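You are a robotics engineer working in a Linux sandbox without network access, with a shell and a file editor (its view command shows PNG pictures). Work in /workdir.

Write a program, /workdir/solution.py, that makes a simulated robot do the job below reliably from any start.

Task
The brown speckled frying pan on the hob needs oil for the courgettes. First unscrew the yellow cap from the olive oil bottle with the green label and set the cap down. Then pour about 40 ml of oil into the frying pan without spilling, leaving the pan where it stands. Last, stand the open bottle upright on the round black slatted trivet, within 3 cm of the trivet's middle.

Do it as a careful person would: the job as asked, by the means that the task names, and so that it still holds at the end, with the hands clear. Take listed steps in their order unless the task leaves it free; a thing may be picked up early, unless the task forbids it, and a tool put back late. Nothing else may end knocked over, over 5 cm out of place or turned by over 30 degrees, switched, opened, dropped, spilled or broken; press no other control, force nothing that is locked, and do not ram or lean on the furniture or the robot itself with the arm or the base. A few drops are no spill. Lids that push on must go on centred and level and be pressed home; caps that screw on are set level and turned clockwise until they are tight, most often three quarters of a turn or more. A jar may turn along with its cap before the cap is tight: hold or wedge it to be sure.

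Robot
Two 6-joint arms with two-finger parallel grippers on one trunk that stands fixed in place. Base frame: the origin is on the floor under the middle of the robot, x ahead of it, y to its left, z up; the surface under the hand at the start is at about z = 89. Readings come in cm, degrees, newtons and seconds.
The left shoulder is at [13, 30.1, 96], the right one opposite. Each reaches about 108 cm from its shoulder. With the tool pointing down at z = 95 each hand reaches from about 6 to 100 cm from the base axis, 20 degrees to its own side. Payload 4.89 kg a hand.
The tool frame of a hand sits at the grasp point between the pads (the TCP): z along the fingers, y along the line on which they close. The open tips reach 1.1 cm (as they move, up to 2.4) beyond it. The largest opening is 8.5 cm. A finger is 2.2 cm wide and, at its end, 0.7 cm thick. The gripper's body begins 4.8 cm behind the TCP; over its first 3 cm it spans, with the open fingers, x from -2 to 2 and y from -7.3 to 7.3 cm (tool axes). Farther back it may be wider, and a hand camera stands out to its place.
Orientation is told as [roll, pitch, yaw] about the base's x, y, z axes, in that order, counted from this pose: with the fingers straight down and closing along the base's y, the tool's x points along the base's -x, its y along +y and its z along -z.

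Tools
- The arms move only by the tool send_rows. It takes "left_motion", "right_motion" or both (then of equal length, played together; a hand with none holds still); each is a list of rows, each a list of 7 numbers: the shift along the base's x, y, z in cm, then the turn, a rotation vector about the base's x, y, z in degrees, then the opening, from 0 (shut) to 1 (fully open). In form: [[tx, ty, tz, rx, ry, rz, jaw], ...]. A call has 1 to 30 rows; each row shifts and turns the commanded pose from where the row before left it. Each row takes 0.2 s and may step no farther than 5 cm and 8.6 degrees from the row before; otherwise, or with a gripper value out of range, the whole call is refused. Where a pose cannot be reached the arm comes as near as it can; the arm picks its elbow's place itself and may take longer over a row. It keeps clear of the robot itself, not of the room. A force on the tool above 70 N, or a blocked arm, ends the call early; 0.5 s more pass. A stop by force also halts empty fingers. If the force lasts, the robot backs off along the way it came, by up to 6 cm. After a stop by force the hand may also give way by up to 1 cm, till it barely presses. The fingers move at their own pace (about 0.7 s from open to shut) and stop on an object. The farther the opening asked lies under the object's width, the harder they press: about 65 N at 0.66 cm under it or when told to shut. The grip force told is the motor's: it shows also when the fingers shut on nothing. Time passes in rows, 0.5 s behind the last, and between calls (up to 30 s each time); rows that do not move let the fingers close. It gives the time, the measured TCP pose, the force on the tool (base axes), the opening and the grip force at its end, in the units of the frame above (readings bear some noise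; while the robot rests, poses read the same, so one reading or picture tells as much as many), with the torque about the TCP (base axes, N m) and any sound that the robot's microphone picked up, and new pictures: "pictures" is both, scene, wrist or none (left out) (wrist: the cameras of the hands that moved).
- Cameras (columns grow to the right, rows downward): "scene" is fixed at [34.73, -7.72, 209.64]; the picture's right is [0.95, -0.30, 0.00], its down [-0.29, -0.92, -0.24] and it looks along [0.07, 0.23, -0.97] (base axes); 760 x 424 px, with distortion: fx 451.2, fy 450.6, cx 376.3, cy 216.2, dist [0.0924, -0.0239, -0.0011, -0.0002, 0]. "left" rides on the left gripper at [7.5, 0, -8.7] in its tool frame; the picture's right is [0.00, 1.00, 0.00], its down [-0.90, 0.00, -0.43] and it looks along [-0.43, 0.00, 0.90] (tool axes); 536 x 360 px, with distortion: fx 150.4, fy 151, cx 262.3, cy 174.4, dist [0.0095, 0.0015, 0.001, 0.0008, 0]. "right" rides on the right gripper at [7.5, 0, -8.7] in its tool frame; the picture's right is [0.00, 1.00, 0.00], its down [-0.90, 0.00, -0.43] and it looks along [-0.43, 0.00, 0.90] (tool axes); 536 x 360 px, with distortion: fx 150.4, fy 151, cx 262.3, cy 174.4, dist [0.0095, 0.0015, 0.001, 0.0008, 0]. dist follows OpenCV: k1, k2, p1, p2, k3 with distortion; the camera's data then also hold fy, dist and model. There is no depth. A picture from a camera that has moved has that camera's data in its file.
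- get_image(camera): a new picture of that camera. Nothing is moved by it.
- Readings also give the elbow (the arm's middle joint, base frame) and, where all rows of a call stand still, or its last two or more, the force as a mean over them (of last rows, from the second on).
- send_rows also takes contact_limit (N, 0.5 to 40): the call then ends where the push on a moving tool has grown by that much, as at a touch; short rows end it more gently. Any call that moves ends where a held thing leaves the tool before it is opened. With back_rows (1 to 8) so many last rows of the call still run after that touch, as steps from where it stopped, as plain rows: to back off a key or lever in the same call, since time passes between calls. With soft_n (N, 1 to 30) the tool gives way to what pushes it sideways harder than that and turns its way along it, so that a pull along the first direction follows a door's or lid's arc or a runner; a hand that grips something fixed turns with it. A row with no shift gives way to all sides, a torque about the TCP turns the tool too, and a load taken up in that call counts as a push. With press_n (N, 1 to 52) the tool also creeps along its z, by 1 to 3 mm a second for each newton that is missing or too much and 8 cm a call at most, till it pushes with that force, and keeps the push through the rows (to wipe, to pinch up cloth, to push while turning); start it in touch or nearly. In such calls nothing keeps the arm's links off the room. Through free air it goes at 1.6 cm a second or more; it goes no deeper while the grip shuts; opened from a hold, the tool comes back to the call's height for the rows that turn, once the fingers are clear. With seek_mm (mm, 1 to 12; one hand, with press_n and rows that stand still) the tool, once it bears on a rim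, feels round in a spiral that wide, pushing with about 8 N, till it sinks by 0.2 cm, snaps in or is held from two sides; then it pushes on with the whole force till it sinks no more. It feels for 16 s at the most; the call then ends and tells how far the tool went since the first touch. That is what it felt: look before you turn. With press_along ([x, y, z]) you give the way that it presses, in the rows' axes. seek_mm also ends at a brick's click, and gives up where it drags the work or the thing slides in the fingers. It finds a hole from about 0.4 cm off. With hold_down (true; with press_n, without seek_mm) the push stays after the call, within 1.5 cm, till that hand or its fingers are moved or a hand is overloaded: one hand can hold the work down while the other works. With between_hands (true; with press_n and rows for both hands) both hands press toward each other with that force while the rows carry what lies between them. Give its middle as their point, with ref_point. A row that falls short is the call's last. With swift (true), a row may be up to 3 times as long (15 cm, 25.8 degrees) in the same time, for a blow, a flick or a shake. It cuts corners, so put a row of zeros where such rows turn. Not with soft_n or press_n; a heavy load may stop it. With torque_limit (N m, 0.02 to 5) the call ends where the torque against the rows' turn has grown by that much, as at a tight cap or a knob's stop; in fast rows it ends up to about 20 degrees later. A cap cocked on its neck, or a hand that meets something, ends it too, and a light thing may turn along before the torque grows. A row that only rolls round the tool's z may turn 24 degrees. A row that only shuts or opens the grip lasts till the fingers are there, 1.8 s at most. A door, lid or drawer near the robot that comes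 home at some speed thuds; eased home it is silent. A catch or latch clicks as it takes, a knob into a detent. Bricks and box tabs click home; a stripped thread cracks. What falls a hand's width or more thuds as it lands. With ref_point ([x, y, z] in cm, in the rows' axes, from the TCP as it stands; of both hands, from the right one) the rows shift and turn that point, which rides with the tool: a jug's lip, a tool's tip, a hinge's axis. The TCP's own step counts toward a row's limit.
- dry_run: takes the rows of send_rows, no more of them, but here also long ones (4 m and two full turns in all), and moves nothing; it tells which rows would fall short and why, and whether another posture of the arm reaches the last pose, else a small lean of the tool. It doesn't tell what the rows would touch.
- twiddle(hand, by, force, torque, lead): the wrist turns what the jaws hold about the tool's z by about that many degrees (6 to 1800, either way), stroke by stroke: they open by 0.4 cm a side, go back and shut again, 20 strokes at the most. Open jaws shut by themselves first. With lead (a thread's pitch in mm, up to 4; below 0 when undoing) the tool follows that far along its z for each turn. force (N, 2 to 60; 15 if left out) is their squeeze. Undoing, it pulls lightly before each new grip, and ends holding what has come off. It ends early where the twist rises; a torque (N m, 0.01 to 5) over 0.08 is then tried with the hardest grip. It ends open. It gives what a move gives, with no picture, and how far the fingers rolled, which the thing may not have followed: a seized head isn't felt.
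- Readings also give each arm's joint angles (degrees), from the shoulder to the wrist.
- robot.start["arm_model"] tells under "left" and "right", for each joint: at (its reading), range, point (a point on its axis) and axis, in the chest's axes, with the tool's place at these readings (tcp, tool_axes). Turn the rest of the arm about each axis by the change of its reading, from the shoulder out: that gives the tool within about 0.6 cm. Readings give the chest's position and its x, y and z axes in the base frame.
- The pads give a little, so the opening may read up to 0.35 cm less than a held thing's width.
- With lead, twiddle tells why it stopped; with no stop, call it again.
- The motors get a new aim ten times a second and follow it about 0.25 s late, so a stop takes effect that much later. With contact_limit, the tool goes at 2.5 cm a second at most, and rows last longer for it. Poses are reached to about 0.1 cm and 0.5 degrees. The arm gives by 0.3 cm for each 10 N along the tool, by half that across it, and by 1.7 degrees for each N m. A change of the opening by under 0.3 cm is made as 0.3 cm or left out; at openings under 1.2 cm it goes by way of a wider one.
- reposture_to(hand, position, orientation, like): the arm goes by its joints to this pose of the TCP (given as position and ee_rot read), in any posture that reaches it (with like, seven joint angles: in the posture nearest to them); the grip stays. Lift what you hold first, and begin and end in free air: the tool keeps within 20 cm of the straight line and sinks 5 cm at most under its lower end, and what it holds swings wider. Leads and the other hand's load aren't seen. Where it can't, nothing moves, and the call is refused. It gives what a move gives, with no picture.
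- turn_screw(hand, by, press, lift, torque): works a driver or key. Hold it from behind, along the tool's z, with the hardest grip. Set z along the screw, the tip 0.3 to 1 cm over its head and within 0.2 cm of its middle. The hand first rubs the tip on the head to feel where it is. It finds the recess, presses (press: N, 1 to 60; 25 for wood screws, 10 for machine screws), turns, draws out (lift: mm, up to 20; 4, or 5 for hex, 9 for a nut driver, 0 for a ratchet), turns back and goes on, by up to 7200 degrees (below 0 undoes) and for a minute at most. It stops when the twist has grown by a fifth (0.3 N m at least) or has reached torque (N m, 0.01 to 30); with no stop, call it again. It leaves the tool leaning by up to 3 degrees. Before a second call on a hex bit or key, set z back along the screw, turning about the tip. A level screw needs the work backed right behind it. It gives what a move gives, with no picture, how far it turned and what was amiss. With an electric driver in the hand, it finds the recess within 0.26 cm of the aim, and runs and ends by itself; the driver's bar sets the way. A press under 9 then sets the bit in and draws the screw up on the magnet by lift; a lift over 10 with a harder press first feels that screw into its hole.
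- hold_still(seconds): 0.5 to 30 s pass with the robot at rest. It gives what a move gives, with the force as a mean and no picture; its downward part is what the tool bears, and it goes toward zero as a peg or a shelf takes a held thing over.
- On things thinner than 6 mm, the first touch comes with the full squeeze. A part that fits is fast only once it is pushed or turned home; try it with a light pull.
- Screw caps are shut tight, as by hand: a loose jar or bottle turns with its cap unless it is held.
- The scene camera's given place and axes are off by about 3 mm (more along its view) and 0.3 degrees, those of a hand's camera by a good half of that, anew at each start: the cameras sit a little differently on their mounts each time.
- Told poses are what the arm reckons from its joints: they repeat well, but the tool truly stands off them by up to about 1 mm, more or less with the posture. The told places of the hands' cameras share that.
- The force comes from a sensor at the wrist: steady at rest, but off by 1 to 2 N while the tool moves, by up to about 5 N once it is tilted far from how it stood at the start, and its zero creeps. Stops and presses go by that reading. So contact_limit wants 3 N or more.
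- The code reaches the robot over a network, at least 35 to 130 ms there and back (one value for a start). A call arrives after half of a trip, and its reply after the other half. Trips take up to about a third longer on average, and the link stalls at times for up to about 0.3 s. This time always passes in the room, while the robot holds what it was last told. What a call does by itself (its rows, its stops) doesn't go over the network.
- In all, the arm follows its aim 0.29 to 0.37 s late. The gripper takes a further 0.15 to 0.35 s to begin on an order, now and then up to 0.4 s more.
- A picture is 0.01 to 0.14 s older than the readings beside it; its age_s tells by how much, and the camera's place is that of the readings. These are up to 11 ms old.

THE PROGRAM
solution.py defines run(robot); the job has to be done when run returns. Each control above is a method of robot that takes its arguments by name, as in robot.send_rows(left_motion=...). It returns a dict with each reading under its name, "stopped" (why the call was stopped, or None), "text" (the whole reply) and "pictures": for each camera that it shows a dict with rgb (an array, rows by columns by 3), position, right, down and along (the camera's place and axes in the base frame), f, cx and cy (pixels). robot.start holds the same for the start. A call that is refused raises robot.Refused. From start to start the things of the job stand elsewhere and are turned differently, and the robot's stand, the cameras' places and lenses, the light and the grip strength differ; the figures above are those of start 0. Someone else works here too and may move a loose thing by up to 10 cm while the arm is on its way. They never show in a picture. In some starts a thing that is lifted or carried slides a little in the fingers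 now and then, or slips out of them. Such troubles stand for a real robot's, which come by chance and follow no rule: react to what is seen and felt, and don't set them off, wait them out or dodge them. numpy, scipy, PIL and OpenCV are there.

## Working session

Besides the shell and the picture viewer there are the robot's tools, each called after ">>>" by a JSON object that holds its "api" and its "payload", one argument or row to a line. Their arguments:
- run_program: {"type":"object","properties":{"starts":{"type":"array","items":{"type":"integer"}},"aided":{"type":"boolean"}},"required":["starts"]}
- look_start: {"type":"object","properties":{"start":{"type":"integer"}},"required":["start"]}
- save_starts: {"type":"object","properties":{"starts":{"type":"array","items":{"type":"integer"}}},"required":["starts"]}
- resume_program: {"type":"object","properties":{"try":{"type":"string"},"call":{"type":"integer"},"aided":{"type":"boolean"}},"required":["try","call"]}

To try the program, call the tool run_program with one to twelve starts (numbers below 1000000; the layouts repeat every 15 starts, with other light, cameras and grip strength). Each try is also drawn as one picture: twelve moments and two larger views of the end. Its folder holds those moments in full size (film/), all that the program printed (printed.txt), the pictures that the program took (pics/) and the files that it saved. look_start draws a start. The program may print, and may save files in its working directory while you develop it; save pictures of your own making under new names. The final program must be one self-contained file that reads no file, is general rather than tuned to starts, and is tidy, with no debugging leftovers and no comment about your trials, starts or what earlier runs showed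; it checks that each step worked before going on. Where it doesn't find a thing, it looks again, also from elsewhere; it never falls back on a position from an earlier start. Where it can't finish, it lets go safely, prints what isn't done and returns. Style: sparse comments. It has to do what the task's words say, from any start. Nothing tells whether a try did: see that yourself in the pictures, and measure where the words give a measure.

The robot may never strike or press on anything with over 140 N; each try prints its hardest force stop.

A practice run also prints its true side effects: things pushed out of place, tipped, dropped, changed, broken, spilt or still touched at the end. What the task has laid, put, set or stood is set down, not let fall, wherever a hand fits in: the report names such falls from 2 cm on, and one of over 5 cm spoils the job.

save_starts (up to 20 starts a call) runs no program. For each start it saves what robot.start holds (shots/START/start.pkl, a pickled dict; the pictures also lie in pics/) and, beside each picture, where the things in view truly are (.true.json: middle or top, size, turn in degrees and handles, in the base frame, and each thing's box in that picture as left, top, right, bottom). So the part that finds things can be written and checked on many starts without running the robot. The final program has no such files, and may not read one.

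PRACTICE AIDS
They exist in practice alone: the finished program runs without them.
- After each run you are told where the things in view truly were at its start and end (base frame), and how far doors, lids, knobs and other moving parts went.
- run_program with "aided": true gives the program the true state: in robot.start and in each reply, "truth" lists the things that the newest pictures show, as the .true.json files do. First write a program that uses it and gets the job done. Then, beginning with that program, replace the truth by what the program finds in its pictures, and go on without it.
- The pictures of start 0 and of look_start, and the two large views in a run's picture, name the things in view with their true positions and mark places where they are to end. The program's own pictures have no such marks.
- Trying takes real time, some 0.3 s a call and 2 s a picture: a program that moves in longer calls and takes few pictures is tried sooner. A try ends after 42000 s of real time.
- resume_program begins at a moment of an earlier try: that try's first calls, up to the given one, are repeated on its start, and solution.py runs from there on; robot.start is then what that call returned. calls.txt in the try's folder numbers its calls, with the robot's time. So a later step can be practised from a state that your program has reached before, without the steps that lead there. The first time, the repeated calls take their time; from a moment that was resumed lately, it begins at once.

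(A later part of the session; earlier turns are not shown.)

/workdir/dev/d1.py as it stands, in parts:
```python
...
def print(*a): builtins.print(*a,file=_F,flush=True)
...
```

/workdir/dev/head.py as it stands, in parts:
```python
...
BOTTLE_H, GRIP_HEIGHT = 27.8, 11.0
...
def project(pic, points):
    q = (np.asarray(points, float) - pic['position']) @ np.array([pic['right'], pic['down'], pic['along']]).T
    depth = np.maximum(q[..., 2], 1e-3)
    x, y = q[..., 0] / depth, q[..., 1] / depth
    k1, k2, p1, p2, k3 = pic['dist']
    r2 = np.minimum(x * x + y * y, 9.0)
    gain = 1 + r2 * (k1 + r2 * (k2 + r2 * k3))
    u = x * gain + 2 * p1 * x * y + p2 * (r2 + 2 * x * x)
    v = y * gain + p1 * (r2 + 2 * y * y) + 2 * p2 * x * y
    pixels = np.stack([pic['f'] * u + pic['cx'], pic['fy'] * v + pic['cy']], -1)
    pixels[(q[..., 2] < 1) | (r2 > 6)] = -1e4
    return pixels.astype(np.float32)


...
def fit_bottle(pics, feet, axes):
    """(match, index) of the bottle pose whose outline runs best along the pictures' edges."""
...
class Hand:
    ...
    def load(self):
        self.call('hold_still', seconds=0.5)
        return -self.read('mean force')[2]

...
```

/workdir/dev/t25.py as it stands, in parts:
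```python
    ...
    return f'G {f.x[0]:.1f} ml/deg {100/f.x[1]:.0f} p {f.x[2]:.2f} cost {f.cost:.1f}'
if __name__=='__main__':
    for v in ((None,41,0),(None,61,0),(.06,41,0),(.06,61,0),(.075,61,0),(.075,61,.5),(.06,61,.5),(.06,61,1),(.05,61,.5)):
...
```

View /tmp/a.png

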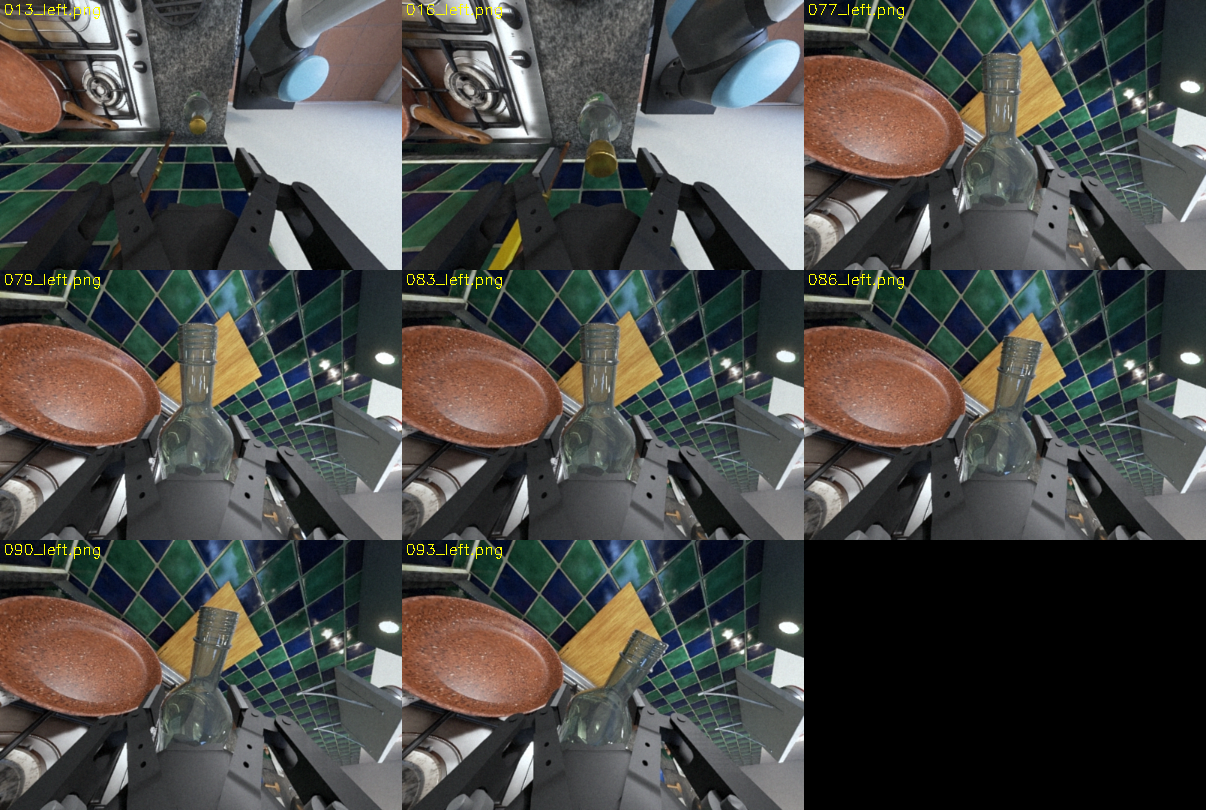

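View /workdir/runs/024_start64/film.png

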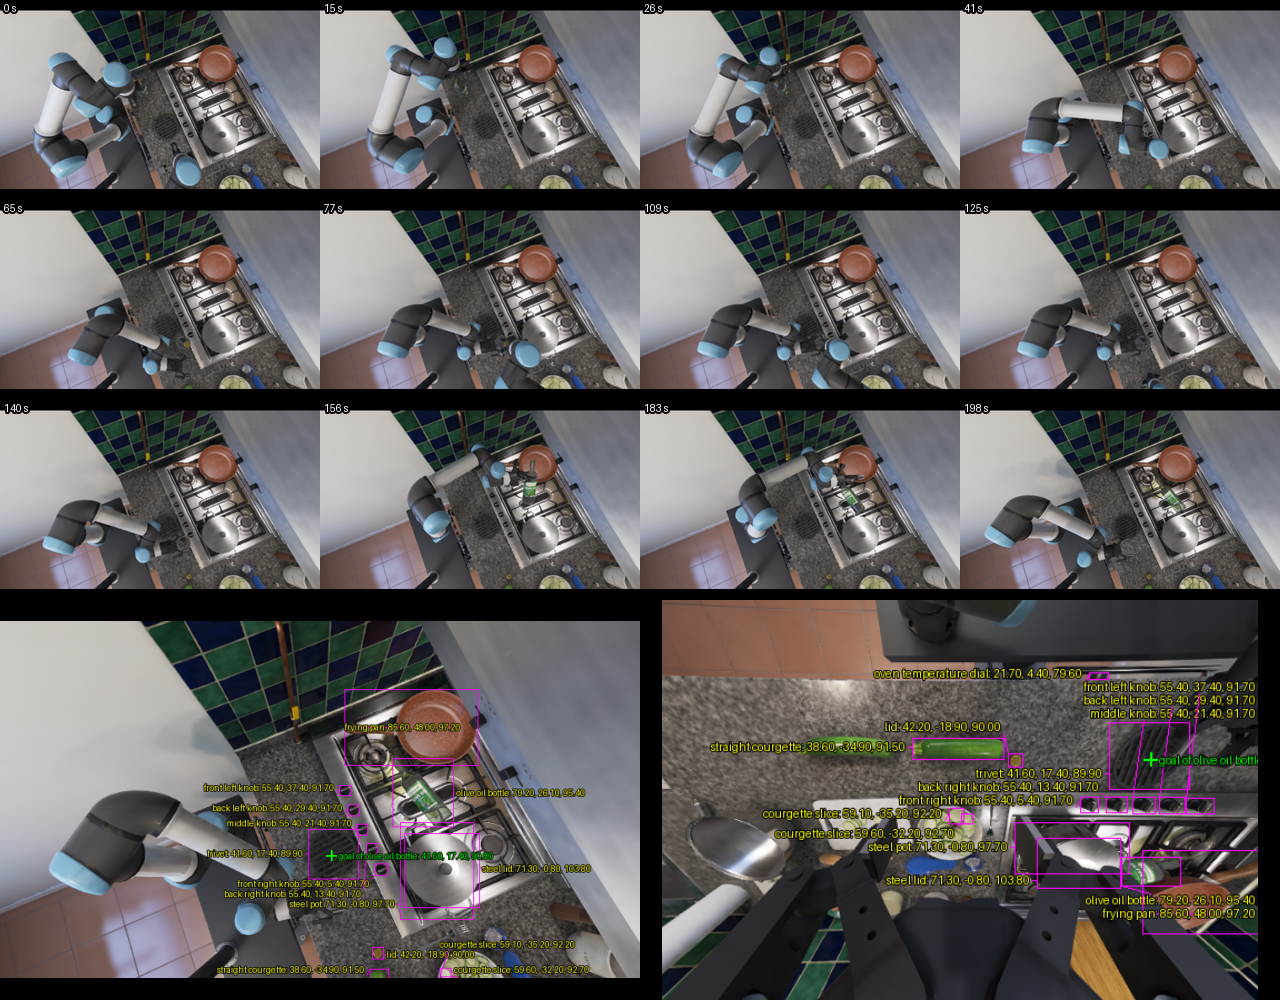

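```bash
cd /workdir/dev; cat > t29.py <<'E'
from head import *
import glob,json,pickle,time
def pics_of(run):
    out=[]
    for f in sorted(glob.glob(f'/workdir/runs/{run}/pics/*_left.json')):
        p={k:(np.array(v,float) if isinstance(v,list) else v) for k,v in json.load(open(f)).items()}
        if p['position'][0]>65 and abs(p['right'][2])>.5:
            p['rgb']=cv2.imread(f[:-4]+'png')[...,::-1].copy(); p['holding']=True; out.append(p)
    return out
def tool_of(p):
    C=np.array([[0,1,0],[-.9,0,-.43],[-.43,0,.9]]); C/=np.linalg.norm(C,axis=1,keepdims=True)
    rot=np.array([p['right'],p['down'],p['along']]).T@C
    return p['position']-rot@[7.5,0,-8.7],rot
def seat(p):
    pos,rot=tool_of(p)
    lean,outward,slide=(v.ravel() for v in np.meshgrid(np.arange(-15,16,3),np.arange(-.6,.7,.3),np.arange(-2,10.1,.4)))
    axes=np.column_stack([np.cos(np.radians(lean)),0*lean,-np.sin(np.radians(lean))])
    feet=np.outer(outward,[0,0,1])-(GRIP_HEIGHT+slide)[:,None]*axes
    m,b=fit_bottle([p],pos+feet@rot.T,axes@rot.T); return m,lean[b],slide[b]
if __name__=='__main__':
    ims=[]
    for run in sorted(r.split('/')[-1] for r in glob.glob('/workdir/runs/02[134]_*')+glob.glob('/workdir/runs/014*')):
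        P=pics_of(run)
        if not P: continue
        print(run,*['%.2f/%d/%.1f'%seat(p) for p in P[:1]+P[-5:]])
        if run[:3] in('024','014'):
            im=cv2.resize(P[-1]['rgb'][:300,130:400,::-1],(180,200)); cv2.putText(im,run,(3,14),0,.45,(0,255,255),1); ims.append(im)
    cv2.imwrite('/tmp/a.png',np.vstack([np.hstack(ims[:7]),np.hstack(ims[7:14])]))
E
python3 t29.py
```

```text
014_start3 0.32/0/0.8 0.32/0/0.8 0.32/-6/-0.0 0.32/0/0.8 0.30/-3/0.8 0.33/-6/0.4
014_start5 0.33/-3/-0.0 0.33/-3/-0.4 0.34/-3/-0.4 0.34/-3/-0.4 0.34/-3/1.2 0.36/-3/0.8
021_start40 0.34/0/-0.0 0.30/-9/-1.2 0.29/0/-0.0 0.30/-9/-0.8 0.31/0/-0.0 0.30/-9/-1.2
021_start41 0.30/3/-0.8 0.29/3/-0.8 0.29/3/-0.8 0.31/3/-0.0 0.30/3/-0.8 0.30/3/-0.8
021_start42 0.29/6/0.8 0.28/3/1.2 0.31/3/1.2 0.29/-9/0.4 0.28/-9/0.4 0.29/-9/0.4
021_start43 0.31/3/0.8 0.30/3/0.8 0.31/-9/-0.8 0.32/3/0.8 0.32/-6/-0.4 0.31/-6/-0.4
021_start44 0.28/-3/-0.0 0.29/0/0.4 0.29/-3/-0.0 0.29/-3/0.4 0.29/-3/0.4 0.29/-3/0.4
021_start48 0.34/3/0.4 0.34/3/0.4 0.35/3/0.4 0.34/3/0.4 0.34/3/0.4 0.34/3/0.4
023_start40 0.32/3/-0.0 0.32/0/-0.0 0.30/0/0.4 0.31/0/0.4 0.32/0/-2.0 0.30/0/-1.2
023_start41 0.27/0/-0.0 0.27/0/-0.4 0.27/0/-0.0 0.30/0/-0.0 0.27/0/-0.4 0.28/0/-0.0
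023_start42 0.30/3/0.8 0.32/0/0.4 0.29/-9/0.4 0.28/-9/0.4 0.29/-9/0.4 0.28/-9/0.4
023_start43 0.30/-3/0.4 0.32/-3/-0.0 0.31/-3/-0.0 0.31/-9/-0.8 0.31/-3/-0.0 0.30/-3/-0.0
023_start44 0.43/-3/0.4 0.42/-3/0.4 0.41/-3/0.4 0.41/-3/0.4 0.40/-3/0.4 0.40/-3/0.4
024_start60 0.31/0/-0.4 0.30/0/-0.4 0.30/-3/-0.4 0.30/-3/-0.4 0.31/-3/-0.4 0.28/3/-0.0
024_start61 0.33/0/-0.0 0.33/-3/-0.0 0.33/-3/-0.0 0.33/0/-0.0 0.32/0/-0.0 0.33/0/-0.0
024_start62 0.29/6/-0.4 0.29/6/-0.4 0.30/6/-0.0 0.29/6/-0.4 0.30/6/-0.4 0.30/6/-0.0
024_start64 0.29/-3/8.0 0.30/-3/8.0 0.29/3/7.6 0.17/-6/-1.2 0.21/-9/2.0 0.23/3/8.8
024_start65 0.28/-3/0.4 0.29/-3/0.4 0.31/-9/-0.4 0.31/-9/-0.4 0.30/-9/-0.4 0.31/-9/-0.4
024_start66 0.31/3/-0.4 0.36/3/-0.0 0.37/3/-0.0 0.32/0/-0.4 0.33/0/0.4 0.32/0/0.4
024_start67 0.34/3/3.6 0.33/-9/3.2 0.31/3/4.0 0.33/3/4.0 0.31/6/4.4 0.31/6/4.4
024_start68 0.32/3/-0.4 0.32/3/-0.0 0.31/3/-0.0 0.32/3/-0.0 0.31/3/-0.0 0.30/3/-0.0
024_start69 0.31/6/-0.0 0.30/6/-0.0 0.30/6/-0.0 0.31/6/-0.0 0.30/-3/-0.4 0.29/3/-0.0
024_start72 0.31/0/-1.2 0.31/3/0.4 0.33/0/-1.2 0.33/3/-0.8 0.32/3/-0.8 0.32/3/0.4
024_start74 0.29/0/0.8 0.30/-6/0.4 0.28/-6/0.8 0.29/3/1.6 0.27/9/2.0 0.29/9/2.4
024_start78 0.31/0/0.8 0.35/0/0.8 0.34/3/0.8 0.36/0/0.8 0.34/0/0.8 0.35/0/0.8
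```

View /tmp/a.png

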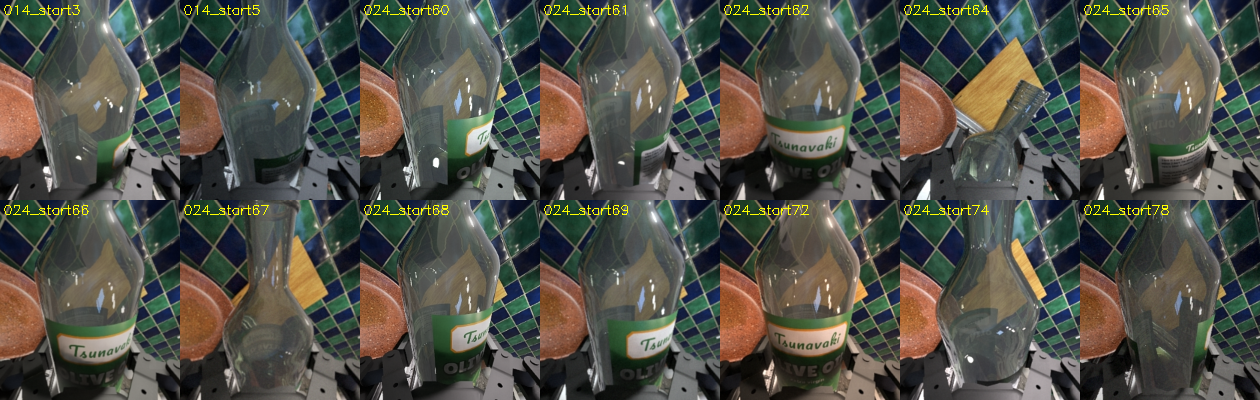

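```bash
cd /workdir; ls; ls dev; wc -l dev/head.py dev/job.py; cat dev/job.py
```

```text
dev
pics
runs
shots
solution.py
start0
areas.pkl
cal.py
cal2.py
cal3.py
cam.py
core.py
d1.py
data.py
dbg.py
e1.py
e10.py
e11.py
e2.py
e3.py
e4.py
e5.py
e6.py
e7.py
e8.py
e9.py
faults.py
final_a.py
flow.py
head.py
job.py
kin.py
lib.py
mont.py
pud.py
pud_set.pkl
see.py
seq.pkl
show.py
show2.py
t1.py
t10.py
t11.py
t12.py
t13.py
t14.py
t15.py
t16.py
t17.py
t18.py
t19.py
t2.py
t20.py
t21.py
t22.py
t23.py
t24.py
t25.py
t26.py
t27.py
t28.py
t29.py
t3.py
t4.py
t5.py
t6.py
t7.py
t8.py
t9.py
  387 dev/head.py
  348 dev/job.py
  735 total


# The job

PARKED = from_above((38, -36), 128)
HIGH_DOWNWARD, HIGH_LEVEL = from_above((38, 10), 130), from_side((45, 5), 130, -20)
COUNTER = grid((18, 68), (-42, 38))


class Job:
    def __init__(self, robot):
        readings = dict(robot.start)
        self.left, self.right = Hand(robot, 'left', readings), Hand(robot, 'right', readings)
        self.bottle = self.trivet = self.pan = self.room = None
        self.undone = ['unscrew the cap and set it down', 'pour the oil', 'stand the bottle on the trivet']

    def work(self):
        self.survey()
        self.hold_bottle()
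        for step in (self.open_bottle, self.pour, self.stand_on_trivet):
            step()
            self.undone.pop(0)

    def search(self, what, hand, poses, find, good, pics=()):
        """Takes pictures from one pose after another till the thing is found in them."""
        pics, poses = list(pics), list(poses)
        while True:
            match, place = find(pics)
            if match > good:
                return place
            if not poses:
                raise Trouble(f'{what} was not found')
            pics.append(hand.look(poses.pop(0)))

    def search_bottle(self, pics=()):
        poses = [from_above(xy, 133) for xy in ((45, 22), (50, 36), (38, 30), (40, 8), (52, 4))]
        self.bottle = self.search('the bottle', self.left, poses, cap_in_two, 0.65, pics)

    def survey(self):
        self.right.go(PARKED)
        pics = [self.left.look(from_above((43, 32), 133))]
        hob = grid((50, 130), (-25, 70))
        poses = [from_above(xy, 129, pitch=-35) for xy in ((62, 30), (68, 24), (62, 12))]
        self.pan = self.search('the pan', self.left, poses, lambda ps: best_of(find_pan(p, hob) for p in ps), 0.45)
        pics += [self.left.look(from_above((43, y), 133)) for y in (15, 0)]
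        self.room = clearance(pics[1], pics[2], COUNTER)
        poses = [from_above(xy, 128) for xy in ((48, 5), (42, -8), (48, 22))]
        self.trivet = self.search('the trivet', self.left, poses, lambda ps: best_of(map(find_trivet, ps)), 0.26, pics)
        self.search_bottle(pics)

    def free_spot(self, wish, allowed):
        for margin in (5.0, 4.3):
            spots = COUNTER[allowed & (self.room > margin) & (gap(COUNTER, self.trivet) > TRIVET_R + margin)]
            if len(spots):
                return spots[np.argmin(gap(spots, wish))]
        raise Trouble('no free spot was found on the counter')

    def reach_cap(self, hand, guess, z, top_z=CAP_TOP_Z):
        """Brings the open fingers down round the cap, following it if it has moved."""
        hand.jaw = 1.0
        for _ in range(5):
            cap = cap_near(hand.look(from_above(guess, top_z + 10, 90)), guess, top_z=top_z)
            if cap is None:
                return False
            if gap(cap, guess) < 1.5:
                blocked = hand.move(from_above(cap, z + 6, 90), from_above(cap, z, 90), step=2, contact_limit=8)
                if not blocked and cap_near(hand.look(), cap, 0.7, top_z) is not None:
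                    return True
                hand.go(from_above(hand.pos, top_z + 10, 90))
            guess = cap
        return False

    def fetch_bottle(self):
        """Carries the shut bottle by its cap, just above the counter, to where both hands can work on it."""
        left, z = self.left, CAP_TOP_Z - 0.8
        for _ in range(5):
            if self.reach_cap(left, self.bottle, z):
                match, trivet = find_trivet(self.right.look(PARKED))
                if match > 0.26:
                    self.trivet = trivet
                spot = self.free_spot((47, 9), in_reach_of_both(COUNTER))
                passes_trivet = gap(np.linspace(left.pos[:2], spot, 30), self.trivet).min() < TRIVET_R + 4.8
                height = 3.3 if passes_trivet else 1.8
                carried = (left.take(3.2) and left.lift_bottle(height)
                           and not left.move(from_above(spot, z + height), step=1.2))
                if left.bears_bottle():
                    left.lower(z - 1.5, 9)
                left.grip(1.0)
                left.go(left.raised(11))
                if carried:
                    self.bottle = left.pos[:2]
                    return
            self.search_bottle()
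        raise Trouble('the bottle could not be fetched')

    def way_behind(self):
        z = COUNTER_Z + GRIP_HEIGHT
        beside, corner = self.bottle + [-2, -15], self.bottle + [-10, -10]
        return [facing(beside, 124), facing(beside, z), facing(corner, z), facing(self.bottle, z, back=10)]

    def aim_at_bottle(self, foot_z):
        left = self.left
        too_near = max(gap(left.pos, SWING_CENTRE) + 10 - gap(self.bottle, SWING_CENTRE), 0)
        left.go((left.pos - too_near * left.rot[:, 2], left.rot), facing(self.bottle, foot_z + GRIP_HEIGHT, back=10))

    def take_body(self, foot_z):
        self.aim_at_bottle(foot_z)
        blocked = self.left.move(facing(self.bottle, foot_z + GRIP_HEIGHT), step=1, contact_limit=4)
        if not blocked and self.left.take(7.45):
            return True
        self.release_body()
        return False

    def release_body(self):
        left = self.left
        if left.jaw == 0 and left.bears_bottle():
            left.lower(COUNTER_Z + GRIP_HEIGHT - 2, 6)
        left.grip(1.0)
        left.move(facing(left.pos, left.pos[2], back=10), step=1.5)

    def see_cap(self, pose):
        """Checks from the right hand that the shut bottle stands where both hands reach it."""
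        cap = cap_near(self.right.look(pose), self.bottle, good=0.42)
        if cap is not None:
            self.bottle = cap
        return cap is not None and gap(cap, RIGHT_ARM_FOOT) < 73 and gap(cap, SWING_CENTRE) > 36 and cap[1] > -5

    def hold_bottle(self):
        left = self.left
        for _ in range(3):
            self.fetch_bottle()
            left.go(HIGH_DOWNWARD)
            downward_posture = left.read('joint angles').tolist()
            left.reposture(HIGH_LEVEL, SIDE_POSTURE)
            if self.see_cap(from_above((44, -32), 130, roll=30)):
                high, low, *rest = self.way_behind()
                left.go(high)
                left.go(low, step=2, contact_limit=10)
                left.go(*rest, step=2.5)
                for _ in range(4):
                    guess = self.bottle
                    if not self.see_cap(from_above(guess, CAP_TOP_Z + 10, 90)):
                        break
                    if gap(guess, self.bottle) < 1.5 and self.take_body(COUNTER_Z):
                        return
                self.right.go(PARKED)
                self.aim_at_bottle(COUNTER_Z)
                left.go(*self.way_behind()[::-1], HIGH_LEVEL, step=2.5)
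            left.reposture(HIGH_DOWNWARD, downward_posture)
            self.search_bottle()
        raise Trouble('the bottle could not be gripped')

    def lift_cap(self):
        right, z = self.right, self.right.pos[2]
        right.jaw = 0.0
        right.move(right.raised(4), step=1, contact_limit=15)
        if right.shut_on(3.2) and right.pos[2] > z + 3:
            return True
        right.grip(1.0)
        return False

    def unscrew(self):
        for _ in range(3):
            told = self.right.call('twiddle', hand='right', by=-900, force=60, torque=2.5, lead=-3)
            if told:
                return 'come off' in told
        return False

    def set_cap_down(self):
        right = self.right
        allowed = (gap(COUNTER, self.bottle) > 16) & (COUNTER[..., 1] < self.bottle[1] - 14)
        for _ in range(4):
            spot = self.free_spot((42, -20), allowed)
            z = max(right.pos[2], COUNTER_Z + 16)
            way = (at(right.pos, z), right.rot), from_above(spot, z, 90), from_above(spot, COUNTER_Z + 9, 90)
            if not right.move(*way):
                right.lower(COUNTER_Z + 0.5, 4)
            if not right.shut_on(3.2):
                right.grip(1.0)
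                return False
            if right.pos[2] < COUNTER_Z + 3.7:
                right.grip(0.6)
                return cap_near(right.look(from_above(spot, COUNTER_Z + 14, 90)), spot, 8, COUNTER_Z + 2) is not None
            allowed &= gap(COUNTER, spot) > 6
        raise Trouble('the cap could not be set down')

    def pick_up_cap(self):
        """Looks for a cap that has left the fingers and takes it from the counter, if the hand fits there."""
        right, top_z = self.right, COUNTER_Z + 2
        for offset in ([2, -12], [2, -28]):
            pic = right.look(from_above(self.bottle + offset, 127))
            cap = cap_near(pic, self.bottle + offset, 35, top_z)
            if cap is not None and cap[1] < self.bottle[1] - 14 and gap(cap, COUNTER[self.room > 3]).min() < 1:
                right.go(from_above(cap, 127, 90))
                return self.reach_cap(right, cap, top_z + 0.7, top_z) and right.shut_on(3.2) and self.lift_cap()
        return False

    def open_bottle(self):
        right, came_off = self.right, False
        for _ in range(5):
            if self.reach_cap(right, self.bottle, CAP_TOP_Z - 0.3):
                loose = self.unscrew()
                came_off |= loose
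                held = loose and self.lift_cap()
            elif came_off:
                held = self.pick_up_cap()
                if not held:
                    print('The cap slipped from the fingers and could not be picked up again.')
                    break
            else:
                held = False
            if held and self.set_cap_down():
                break
            right.go(from_above(right.pos, CAP_TOP_Z + 10, 90))
        else:
            raise Trouble('the cap could not be taken off')
        right.jaw = 1.0
        right.go(from_above(right.pos, 126, 90), PARKED)

    def see_standing_bottle(self, foot_z):
        def find(pics):
            return find_standing_bottle([from_behind, pics[-1]], self.bottle, foot_z) if pics else (0, None)

        from_behind = self.left.look()
        poses = [from_above(self.bottle + offset, 124, roll=15) for offset in ([4, -25], [12, -24], [-2, -28])]
        self.bottle = self.search('the upright bottle', self.right, poses, find, 0.39)

    def raise_bottle(self, foot_z):
        """Lifts the bottle, gripping it anew whenever its weight does not come along."""
        left = self.left
        for _ in range(5):
            if left.jaw == 0 or self.take_body(foot_z):
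                if left.lift_bottle(2) and left.lift_bottle(6):
                    return
                self.release_body()
            self.see_standing_bottle(foot_z)
        raise Trouble('the bottle could not be lifted')

    def way_to_pan(self):
        lane = self.pan[1] - 15
        return [facing(np.array([52, 14]), 118), from_side((62, lane), 121, -5),
                from_side((self.pan[0] - 18, lane), 121, -12)]

    def look_into_pan(self):
        """A picture from the tipped hand, with the pan where it is reckoned to be."""
        for _ in range(4):
            pic = self.left.look(tipped(self.pan, 116, 50, back=13, pitch=8))
            match, pan = find_pan(pic, around(self.pan, 30))
            if match < 0.55:
                self.left.go(self.way_to_pan()[-1])
                pic = self.left.look(tipped(self.pan - [0, 8], 121, 45, back=15, pitch=8))
                match, pan = find_pan(pic, around(self.pan, 30))
            elif gap(pan, self.pan) < 1.6:
                return pic
            if match > 0.45:
                self.pan = pan
        raise Trouble('the pan was not found under the bottle')

    def tip_once(self, tilt):
        short, full = tipped(self.pan, 108.5, tilt - 9), tipped(self.pan, 108.5, tilt)
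        self.left.go(short, *[full] * 9, short, tipped(self.pan, 116, 50, back=13, pitch=8), step=2.5)

    def pour(self):
        """Pours in short tips of the bottle and sizes each one by what the puddle shows of the last."""
        left = self.left
        self.raise_bottle(COUNTER_Z)
        tilt = 84 - 6 * max(left.load() - left.tare - 8.3, 0)
        left.go(*self.way_to_pan(), step=2.5)
        self.pan = find_pan(self.look_into_pan(), around(self.pan, 30))[1]
        dry_floor = pan_floor(self.look_into_pan(), self.pan)
        poured, idle_tips = 0.0, 0
        while tilt < 102 and idle_tips < 5:
            self.tip_once(tilt)
            fresh = max(puddle_ml(self.look_into_pan(), self.pan, dry_floor) - poured, 0)
            poured += fresh
            missing = WANTED_ML - poured
            if missing < 4:
                print(f'Poured about {poured:.0f} ml.')
                left.go(*self.way_to_pan()[::-1], step=2.5)
                return
            if fresh > 0.8:
                portion = missing if missing < 19 else min(missing - 12, 20)
                tilt += fresh / ML_PER_DEGREE + past_onset(portion) - past_onset(fresh)
            elif poured:
                tilt += 0.6
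                idle_tips += 1
            else:
                tilt += 2
        raise Trouble(f'only about {poured:.0f} ml were seen in the pan')

    def see_trivet(self):
        """The right hand's pose and picture from close beside the trivet."""
        for offset in ([4, -25], [4, -25], [10, -14], [4, -25], [4, -34], [4, -25]):
            pose = from_above(self.trivet + offset, 124, roll=15)
            pic = self.right.look(pose)
            match, trivet = find_trivet(pic)
            if match > 0.26:
                moved, self.trivet = gap(trivet, self.trivet), trivet
                if moved < 3 and offset == [4, -25]:
                    return pose, pic
        raise Trouble('the trivet was not found')

    def stand_on_trivet(self):
        left = self.left
        for _ in range(4):
            watching, before = self.see_trivet()
            left.go(facing(self.trivet, TRIVET_Z + GRIP_HEIGHT + 7), step=2)
            pics = [self.right.look(), left.look()]
            if trivet_stayed(before, pics[0], self.trivet):
                lean, foot = find_held_bottle(pics, left.pos, left.rot)
                upright = left.rot @ turn('Y', -lean)
                left.go((at(self.trivet, TRIVET_Z + 3) - upright @ foot, upright), step=1, contact_limit=8)
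                self.bottle = self.trivet
                self.release_body()
                self.see_standing_bottle(TRIVET_Z)
                off = gap(self.bottle, self.trivet)
                if off < 1.7 and trivet_stayed(before, self.right.look(watching), self.trivet):
                    print(f'The bottle stands about {off:.1f} cm from the middle of the trivet.')
                    return
                self.raise_bottle(TRIVET_Z)
            left.go(self.way_to_pan()[0], step=2)
        raise Trouble('the bottle did not come to stand in the middle of the trivet')

    def let_go(self):
        """Sets down what the hands still hold."""
        left, right = self.left, self.right
        if right.jaw == 0:
            right.lower(COUNTER_Z + 0.5, 4)
            right.grip(1.0)
        right.move(right.raised(128 - right.pos[2]))
        if left.jaw == 0:
            if left.pos[0] > 60:
                left.move(*self.way_to_pan()[::-1], step=2.5)
            if left.pos[2] > TRIVET_Z + GRIP_HEIGHT + 3:
                left.move(facing(self.bottle, TRIVET_Z + GRIP_HEIGHT + 6), step=2)
            self.release_body()


def run(robot):
    job = Job(robot)
    try:
        job.work()
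    except (Trouble, robot.Refused) as trouble:
        print(f'Stopped: {trouble}. Not done: {"; ".join(job.undone)}.')
        try:
            job.let_go()
        except robot.Refused as refusal:
            print(f'Could not let go: {refusal}')
```

```bash
cd /workdir; cat dev/head.py
```

```text
"""Open the olive oil, pour 40 ml into the frying pan and stand the bottle on the trivet.

The left hand holds the bottle and pours; the right hand unscrews the cap and watches.
Lengths are in cm, angles in degrees, forces in N.
"""
import warnings
from itertools import combinations

import cv2
import numpy as np
from scipy.spatial.transform import Rotation

COUNTER_Z = 89.0
BOTTLE_H, GRIP_HEIGHT = 27.8, 11.0
CAP_R, CAP_H, CAP_TOP_Z = 1.55, 2.2, COUNTER_Z + 28.1
TRIVET_R, TRIVET_Z, SLAT_PITCH = 9.0, COUNTER_Z + 1.8, 2.04
PAN_R, PAN_RIM_Z, PAN_FLOOR_Z = 14.15, COUNTER_Z + 9.5, COUNTER_Z + 5.2

WANTED_ML = 40.0
PUDDLE_DEPTH, FLOOR_STEP = 0.24, 0.2
ML_PER_DEGREE = 45.0  # the onset of flow moves on by one degree for this much oil gone

UP = np.array([0.0, 0.0, 1.0])
TOOL_DOWN = np.diag([-1.0, 1.0, -1.0])
TOOL_LEVEL = np.array([[0.0, 0.0, 1.0], [0.0, -1.0, 0.0], [1.0, 0.0, 0.0]])
SWING_CENTRE = np.array([0.0, 13.0])  # the level left hand points away from here
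RIGHT_ARM_FOOT = np.array([6.0, -42.0])
SIDE_POSTURE = [37, -12, 0, 99, -4, -107, 0]


class Trouble(Exception):
    pass


# Geometry

def turn(axes, *angles):
    return Rotation.from_euler(axes, angles if len(angles) > 1 else angles[0], degrees=True).as_matrix()


def at(xy, z):
    return np.array([xy[0], xy[1], z], float)


def gap(a, b):
    return np.linalg.norm(np.asarray(a)[..., :2] - np.asarray(b)[..., :2], axis=-1)


def grid(xs, ys, res=0.25):
    return np.stack(np.meshgrid(np.arange(*xs, res), np.arange(*ys, res), indexing='ij'), -1)


def around(xy, reach, res=0.25):
    return grid((-reach, reach + res / 2), (-reach, reach + res / 2), res) + xy[:2]


def from_above(xy, z, yaw=0.0, pitch=0.0, roll=0.0):
    return at(xy, z), turn('ZYX', yaw, pitch, roll) @ TOOL_DOWN


def from_side(xy, z, yaw, pitch=0.0, tilt=0.0):
    return at(xy, z), turn('ZYX', yaw, pitch, -tilt) @ TOOL_LEVEL


def facing(xy, z, back=0.0):
    dx, dy = xy[:2] - SWING_CENTRE
    pos, rot = from_side(xy, z, np.degrees(np.arctan2(dy, dx)))
    return pos - back * rot[:, 2], rot


def tipped(pan, z, tilt, back=0.0, pitch=0.0):
    """The left hand's pose that has the bottle's mouth over the pan, or that far short of it."""
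    pos, rot = from_side(pan, z, -12, pitch, tilt)
    return at(pos - back * rot[:, 2] - (BOTTLE_H - GRIP_HEIGHT) * rot[:, 0], z), rot


def in_reach_of_both(xy):
    return (gap(xy, RIGHT_ARM_FOOT) < 71) & (gap(xy, SWING_CENTRE) > 38) & (abs(xy[..., 1] - 7) < 10)


# Pictures

def project(pic, points):
    q = (np.asarray(points, float) - pic['position']) @ np.array([pic['right'], pic['down'], pic['along']]).T
    depth = np.maximum(q[..., 2], 1e-3)
    x, y = q[..., 0] / depth, q[..., 1] / depth
    k1, k2, p1, p2, k3 = pic['dist']
    r2 = np.minimum(x * x + y * y, 9.0)
    gain = 1 + r2 * (k1 + r2 * (k2 + r2 * k3))
    u = x * gain + 2 * p1 * x * y + p2 * (r2 + 2 * x * x)
    v = y * gain + p1 * (r2 + 2 * y * y) + 2 * p2 * x * y
    pixels = np.stack([pic['f'] * u + pic['cx'], pic['fy'] * v + pic['cy']], -1)
    pixels[(q[..., 2] < 1) | (r2 > 6)] = -1e4
    return pixels.astype(np.float32)


def back_project(pic, pixel, z):
    lens = np.array([[pic['f'], 0, pic['cx']], [0, pic['fy'], pic['cy']], [0, 0, 1]])
    x, y = cv2.undistortPoints(np.array([[pixel]], float), lens, pic['dist'])[0, 0]
    ray = x * pic['right'] + y * pic['down'] + pic['along']
    return (pic['position'] + ray * (z - pic['position'][2]) / ray[2])[:2]


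def top_view(pic, places, z):
    """Log colours of the picture on a level plane, and where it is seen past the hand and its load."""
    pixels = project(pic, np.dstack([places, np.full(places.shape[:2], z)]))
    u, v = pixels[..., 0], pixels[..., 1]
    rgb = cv2.remap(pic['rgb'], u, v, cv2.INTER_CUBIC, borderMode=cv2.BORDER_REPLICATE)
    fingers = pic['cy'] + 16 + 0.4 * np.maximum(abs(u - pic['cx']) - 90, 0)
    seen = (u > 2) & (u < pic['rgb'].shape[1] - 3) & (v > 2) & (v < fingers)
    if pic['holding']:
        seen &= abs(u - pic['cx']) > 90
    return np.log(rgb.astype(np.float32) + 8), seen


def blur(image, sigma):
    return cv2.GaussianBlur(image.astype(np.float32), (0, 0), sigma)


def morph(mask, operation, size):
    disc = cv2.getStructuringElement(cv2.MORPH_ELLIPSE, (size, size))
    return cv2.morphologyEx(mask.astype(np.uint8), operation, disc) > 0


def detail(image):
    return blur(image, 1) - blur(image, 8)


def best_of(finds):
    return max(finds, key=lambda find: find[0], default=(0.0, None))


def outline(pixels):
    hull = cv2.convexHull(pixels.astype(np.float32))
    m = cv2.moments(hull)
    return hull, m['m00'], np.array([m['m10'], m['m01']]) / max(m['m00'], 1e-6)


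def find_caps(pic, top_z=CAP_TOP_Z):
    """(overlap, place) of each yellow blob, fitted with a cap whose top is at that height."""
    red, green, blue = np.log(blur(pic['rgb'], 0.7) + 8).transpose(2, 0, 1)
    yellow = (green - blue > 0.4) & (red - green > -0.03) & (red - green < 0.7 * (green - blue) - 0.04)
    yellow = cv2.morphologyEx(yellow.astype(np.uint8), cv2.MORPH_CLOSE, np.ones((3, 3)))
    angles = np.radians(np.arange(0, 360, 10))
    rim = CAP_R * np.column_stack([np.cos(angles), np.sin(angles)])
    finds = []
    for contour in cv2.findContours(yellow, cv2.RETR_EXTERNAL, cv2.CHAIN_APPROX_NONE)[0]:
        blob, area, middle = outline(contour[:, 0])
        if area < 12 or cv2.contourArea(contour) < 0.6 * area:
            continue
        xy = target = back_project(pic, middle, top_z - CAP_H / 2)
        if gap(xy, pic['position']) > 3 * (pic['position'][2] - top_z):
            continue
        for _ in range(3):
            points = [at(p, z) for p in xy + rim for z in (top_z, top_z - CAP_H)]
            model, model_area, model_middle = outline(project(pic, points))
            xy = xy + target - back_project(pic, model_middle, top_z - CAP_H / 2)
        shared = cv2.intersectConvexConvex(blob, model)[0]
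        finds.append((shared / (area + model_area - shared), xy))
    return finds


def cap_near(pic, xy, reach=14.0, top_z=CAP_TOP_Z, good=0.6):
    overlap, place = best_of(find for find in find_caps(pic, top_z) if gap(find[1], xy) < reach)
    return place if overlap > good else None


def cap_in_two(pics):
    """(overlap, place) of the cap that two of the pictures agree on."""
    return best_of(((a[0] + b[0]) / 2, (a[1] + b[1]) / 2)
                   for one, other in combinations(map(find_caps, pics), 2)
                   for a in one for b in other if gap(a[1], b[1]) < 2)


def find_trivet(pic):
    """(match, middle) of the best fit of a slatted disc on the counter."""
    places = grid((15, 72), (-40, 60))
    colours, seen = top_view(pic, places, TRIVET_Z)
    patch = around((0, 0), 11)
    radius, half = gap(patch, (0, 0)), len(patch) // 2
    image = np.pad(np.tanh(detail(colours.mean(2)) / 0.2) * seen, half)
    finds = []
    for way in np.radians(np.arange(0, 180, 4)):
        slots = (np.cos(2 * np.pi * patch @ [np.cos(way), np.sin(way)] / SLAT_PITCH) < 0) & (radius < TRIVET_R - 0.9)
        model = detail(-1.0 * slots - 0.5 * (radius < TRIVET_R)) * (radius < 11)
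        match = cv2.matchTemplate(image, model, cv2.TM_CCORR) / np.abs(model).sum()
        finds.append((match.max(), places.reshape(-1, 2)[match.argmax()]))
    return best_of(finds)


def trivet_stayed(before, after, trivet):
    """Compares the trivet's right-hand side, which the bottle does not hide."""
    places = around(trivet, 11)
    side = (gap(places, trivet) < TRIVET_R + 1) & (places[..., 1] < trivet[1] - 4)
    a, b = (detail(top_view(pic, places, TRIVET_Z)[0].mean(2))[side] for pic in (before, after))
    return np.corrcoef(a, b)[0, 1] > 0.72


def find_pan(pic, places):
    """(match, middle) of the best fit of the red-brown bowl within the given places."""
    def brown_share(ring):
        ring = (ring / ring.sum()).astype(np.float32)
        found, known = (cv2.filter2D(image.astype(np.float32), -1, ring, borderType=cv2.BORDER_CONSTANT)
                        for image in (brown & seen, seen))
        return found / np.maximum(known, 0.4)

    colours, seen = top_view(pic, places, PAN_RIM_Z)
    red, green, blue = blur(colours, 1.6).transpose(2, 0, 1)
    brown = (red - green > 0.2) & (red - green > 0.85 * (green - blue))
    radius = gap(around((0, 0), PAN_R + 2), (0, 0))
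    inside, rim, outside = map(brown_share, (radius < PAN_R, abs(radius - PAN_R + 1) < 1, abs(radius - PAN_R - 1) < 1))
    match = 0.3 * inside + 0.7 * (rim - outside)
    return match.max(), places.reshape(-1, 2)[match.argmax()]


def grain(pic, places):
    colours, seen = top_view(pic, places, COUNTER_Z)
    smooth = blur(colours.mean(2), 1.4)
    along, across = (smooth - cv2.blur(smooth, size) for size in ((7, 1), (1, 7)))
    strength = np.sqrt(blur(0.7 * along ** 2 + 0.3 * across ** 2, 2.8) + 0.008 ** 2)
    return along / strength * seen, blur(colours, 1.6)


def clearance(first, second, places):
    """How far each place is from anything but bare counter, whose grain alone matches in two views."""
    (a, colours), (b, _) = grain(first, places), grain(second, places)
    b = max((np.roll(b, (i, j), (0, 1)) for i in range(-2, 3) for j in range(-2, 3)), key=lambda c: (a * c).sum())
    other = cv2.morphologyEx((blur(a * b, 4.4) < 0.24).astype(np.uint8), cv2.MORPH_OPEN, np.ones((9, 9)))
    bare = (other == 0) & (np.ptp(colours, axis=2) < 0.35)
    return cv2.distanceTransform(np.pad(bare, 1).astype(np.uint8), cv2.DIST_L2, 5)[1:-1, 1:-1] * 0.25


def fit_bottle(pics, feet, axes):
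    """(match, index) of the bottle pose whose outline runs best along the pictures' edges."""
    heights = np.arange(1.5, 26.0, 0.6)[:, None]
    radii = np.interp(heights, [18.0, 19.2, 22.1], [3.68, 3.4, 1.25])
    match = np.zeros(len(feet))
    for pic in pics:
        dv, du = np.gradient(blur(np.log(pic['rgb'].astype(np.float32) + 8), 0.7), axis=(0, 1))
        slope = ((du + 1j * dv) ** 2).sum(2) / ((du ** 2 + dv ** 2).sum(2) + 0.01)
        slope = np.dstack([slope.real, slope.imag]).astype(np.float32)
        across = np.cross(axes, feet - pic['position'])[:, None]
        distance = np.maximum(np.linalg.norm(across, axis=2, keepdims=True), 4.5)
        across, sine = across / distance, radii / distance
        middle = feet[:, None] + heights * axes[:, None] - radii * sine * np.cross(across, axes[:, None])
        for side in (-1, 1):
            pixels = project(pic, middle + side * radii * np.sqrt(1 - sine ** 2) * across)
            edge = cv2.remap(slope, pixels[..., 0], pixels[..., 1], cv2.INTER_LINEAR) @ [1, 1j]
            way = np.exp(2j * np.angle(np.gradient(pixels @ [1, 1j], axis=1)))
            match -= (edge / way).real.mean(1) / (2 * len(pics))
    return match.max(), match.argmax()


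def find_standing_bottle(pics, near, foot_z):
    feet = np.array([at(xy, foot_z) for xy in around(near, 11, 0.2).reshape(-1, 2)])
    match, best = fit_bottle(pics, feet, np.tile(UP, (len(feet), 1)))
    return match, feet[best, :2]


def find_held_bottle(pics, pos, rot):
    """The bottle's lean about the closing axis and its foot, in the frame of the hand that holds it."""
    choices = np.meshgrid(np.arange(-20, 21), np.arange(-0.6, 0.7, 0.2), np.arange(-2, 5.1, 0.4))
    lean, outward, slide = (values.ravel() for values in choices)
    axes = np.column_stack([np.cos(np.radians(lean)), 0 * lean, -np.sin(np.radians(lean))])
    feet = np.outer(outward, [0, 0, 1]) - (GRIP_HEIGHT + slide)[:, None] * axes
    best = fit_bottle(pics, pos + feet @ rot.T, axes @ rot.T)[1]
    return lean[best], feet[best]


def pan_floor(pic, pan):
    """Log colours of the pan's floor, and which spots of it are in plain view."""
    places = around(pan, 11, FLOOR_STEP)
    colours, seen = top_view(pic, places, PAN_FLOOR_Z)
    colours = blur(colours, 1.3)
    plain = morph(seen & (colours[..., 0] - colours[..., 1] > 0.08), cv2.MORPH_ERODE, 5)
    return colours, plain & (gap(places, pan) < 11)


def puddle_ml(pic, pan, dry_floor):
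    """Volume of the round puddle. Its thick parts yellow the floor; its thin rim only darkens it."""
    dry, plain = dry_floor
    red, green, blue = (pan_floor(pic, pan)[0] - dry).transpose(2, 0, 1)
    yellow, bare = morph(plain & (green - blue > 0.1), cv2.MORPH_OPEN, 5), plain & (green - blue < 0.05)
    if not yellow.any():
        return 0.0
    if not bare.any():
        raise Trouble('the edge of the oil in the pan cannot be seen')
    dark = red < (np.median(red[bare]) + np.median(red[yellow])) / 2
    wet = yellow | morph(plain & dark & morph(yellow, cv2.MORPH_DILATE, 41), cv2.MORPH_OPEN, 3)
    hull = cv2.fillConvexPoly(np.zeros(wet.shape, np.uint8), cv2.convexHull(cv2.findNonZero(wet.astype(np.uint8))), 1)
    edge = np.argwhere(morph(hull, cv2.MORPH_GRADIENT, 3) & morph(plain, cv2.MORPH_ERODE, 7)) * FLOOR_STEP
    x, y, rest = np.linalg.lstsq(np.column_stack([2 * edge, np.ones(len(edge))]), (edge ** 2).sum(1), rcond=None)[0]
    return np.pi * (x * x + y * y + rest) * PUDDLE_DEPTH


def past_onset(ml):
    """How far past the onset of flow one tip of the bottle has to go to give that much."""
    return (ml / 6.3) ** 0.83


# Motion

class Hand:
    def __init__(self, robot, name, readings):
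        self.robot, self.name, self.readings = robot, name, readings
        self.jaw, self.tare = 1.0, 0.0

    def read(self, key):
        return np.array(self.readings[f'{self.name}_{key}'], float)

    @property
    def pos(self):
        return self.read('position')

    @property
    def rot(self):
        return turn('xyz', *self.read('ee_rot')) @ TOOL_DOWN

    def call(self, tool, **args):
        self.readings.update(getattr(self.robot, tool)(**args))
        return self.readings['stopped']

    def rows(self, poses, step=4.0):
        rows, last_pos, last_rot = [], self.pos, self.rot
        for pos, rot in poses:
            shift = pos - last_pos
            spin = Rotation.from_matrix(rot @ last_rot.T).as_rotvec(degrees=True)
            n = int(np.ceil(max(1, np.linalg.norm(shift) / step, np.linalg.norm(spin) / 7)))
            rows += [[*(shift / n).tolist(), *(spin / n).tolist(), self.jaw]] * n
            last_pos, last_rot = pos, rot
        return rows

    def move(self, *poses, step=4.0, **options):
        """Goes through the poses and tells why it stopped early, if it did."""
        rows = self.rows(poses, step)
        for i in range(0, len(rows), 30):
            stopped = self.call('send_rows', **{f'{self.name}_motion': rows[i:i + 30]}, **options)
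            if stopped:
                return stopped
        return 'out of reach' if np.linalg.norm(self.pos - poses[-1][0]) > 1.5 else None

    def go(self, *poses, **options):
        stopped = self.move(*poses, **options)
        if stopped:
            raise Trouble(f'the {self.name} hand did not get through ({stopped})')

    def raised(self, height):
        return self.pos + height * UP, self.rot

    def lower(self, z, force):
        self.move((at(self.pos, z), self.rot), step=0.3, contact_limit=force)

    def grip(self, jaw):
        self.jaw = jaw
        self.call('send_rows', **{f'{self.name}_motion': [[0, 0, 0, 0, 0, 0, jaw]]})

    def shut_on(self, width):
        self.grip(0.0)
        return abs(self.read('gripper_width') - width) < 0.5

    def load(self):
        self.call('hold_still', seconds=0.5)
        return -self.read('mean force')[2]

    def take(self, width):
        self.tare = self.load()
        return self.shut_on(width)

    def bears_bottle(self):
        return self.load() - self.tare > 3.5

    def lift_bottle(self, height):
        return not self.move(self.raised(height), step=0.8) and self.bears_bottle()

    def look(self, pose=None):
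        if pose:
            self.go(pose)
        pic = dict(self.robot.get_image(camera=self.name)['pictures'][self.name])
        pic.update({key: np.array(pic[key], float) for key in ('position', 'right', 'down', 'along', 'dist')})
        return dict(pic, holding=self.jaw == 0)

    def reposture(self, pose, like):
        with warnings.catch_warnings():
            warnings.simplefilter('ignore')
            angles = Rotation.from_matrix(pose[1] @ TOOL_DOWN.T).as_euler('xyz', degrees=True)
        if self.call('reposture_to', hand=self.name, position=pose[0].tolist(), orientation=angles.tolist(), like=like):
            raise Trouble(f'the {self.name} arm could not change its posture')
```

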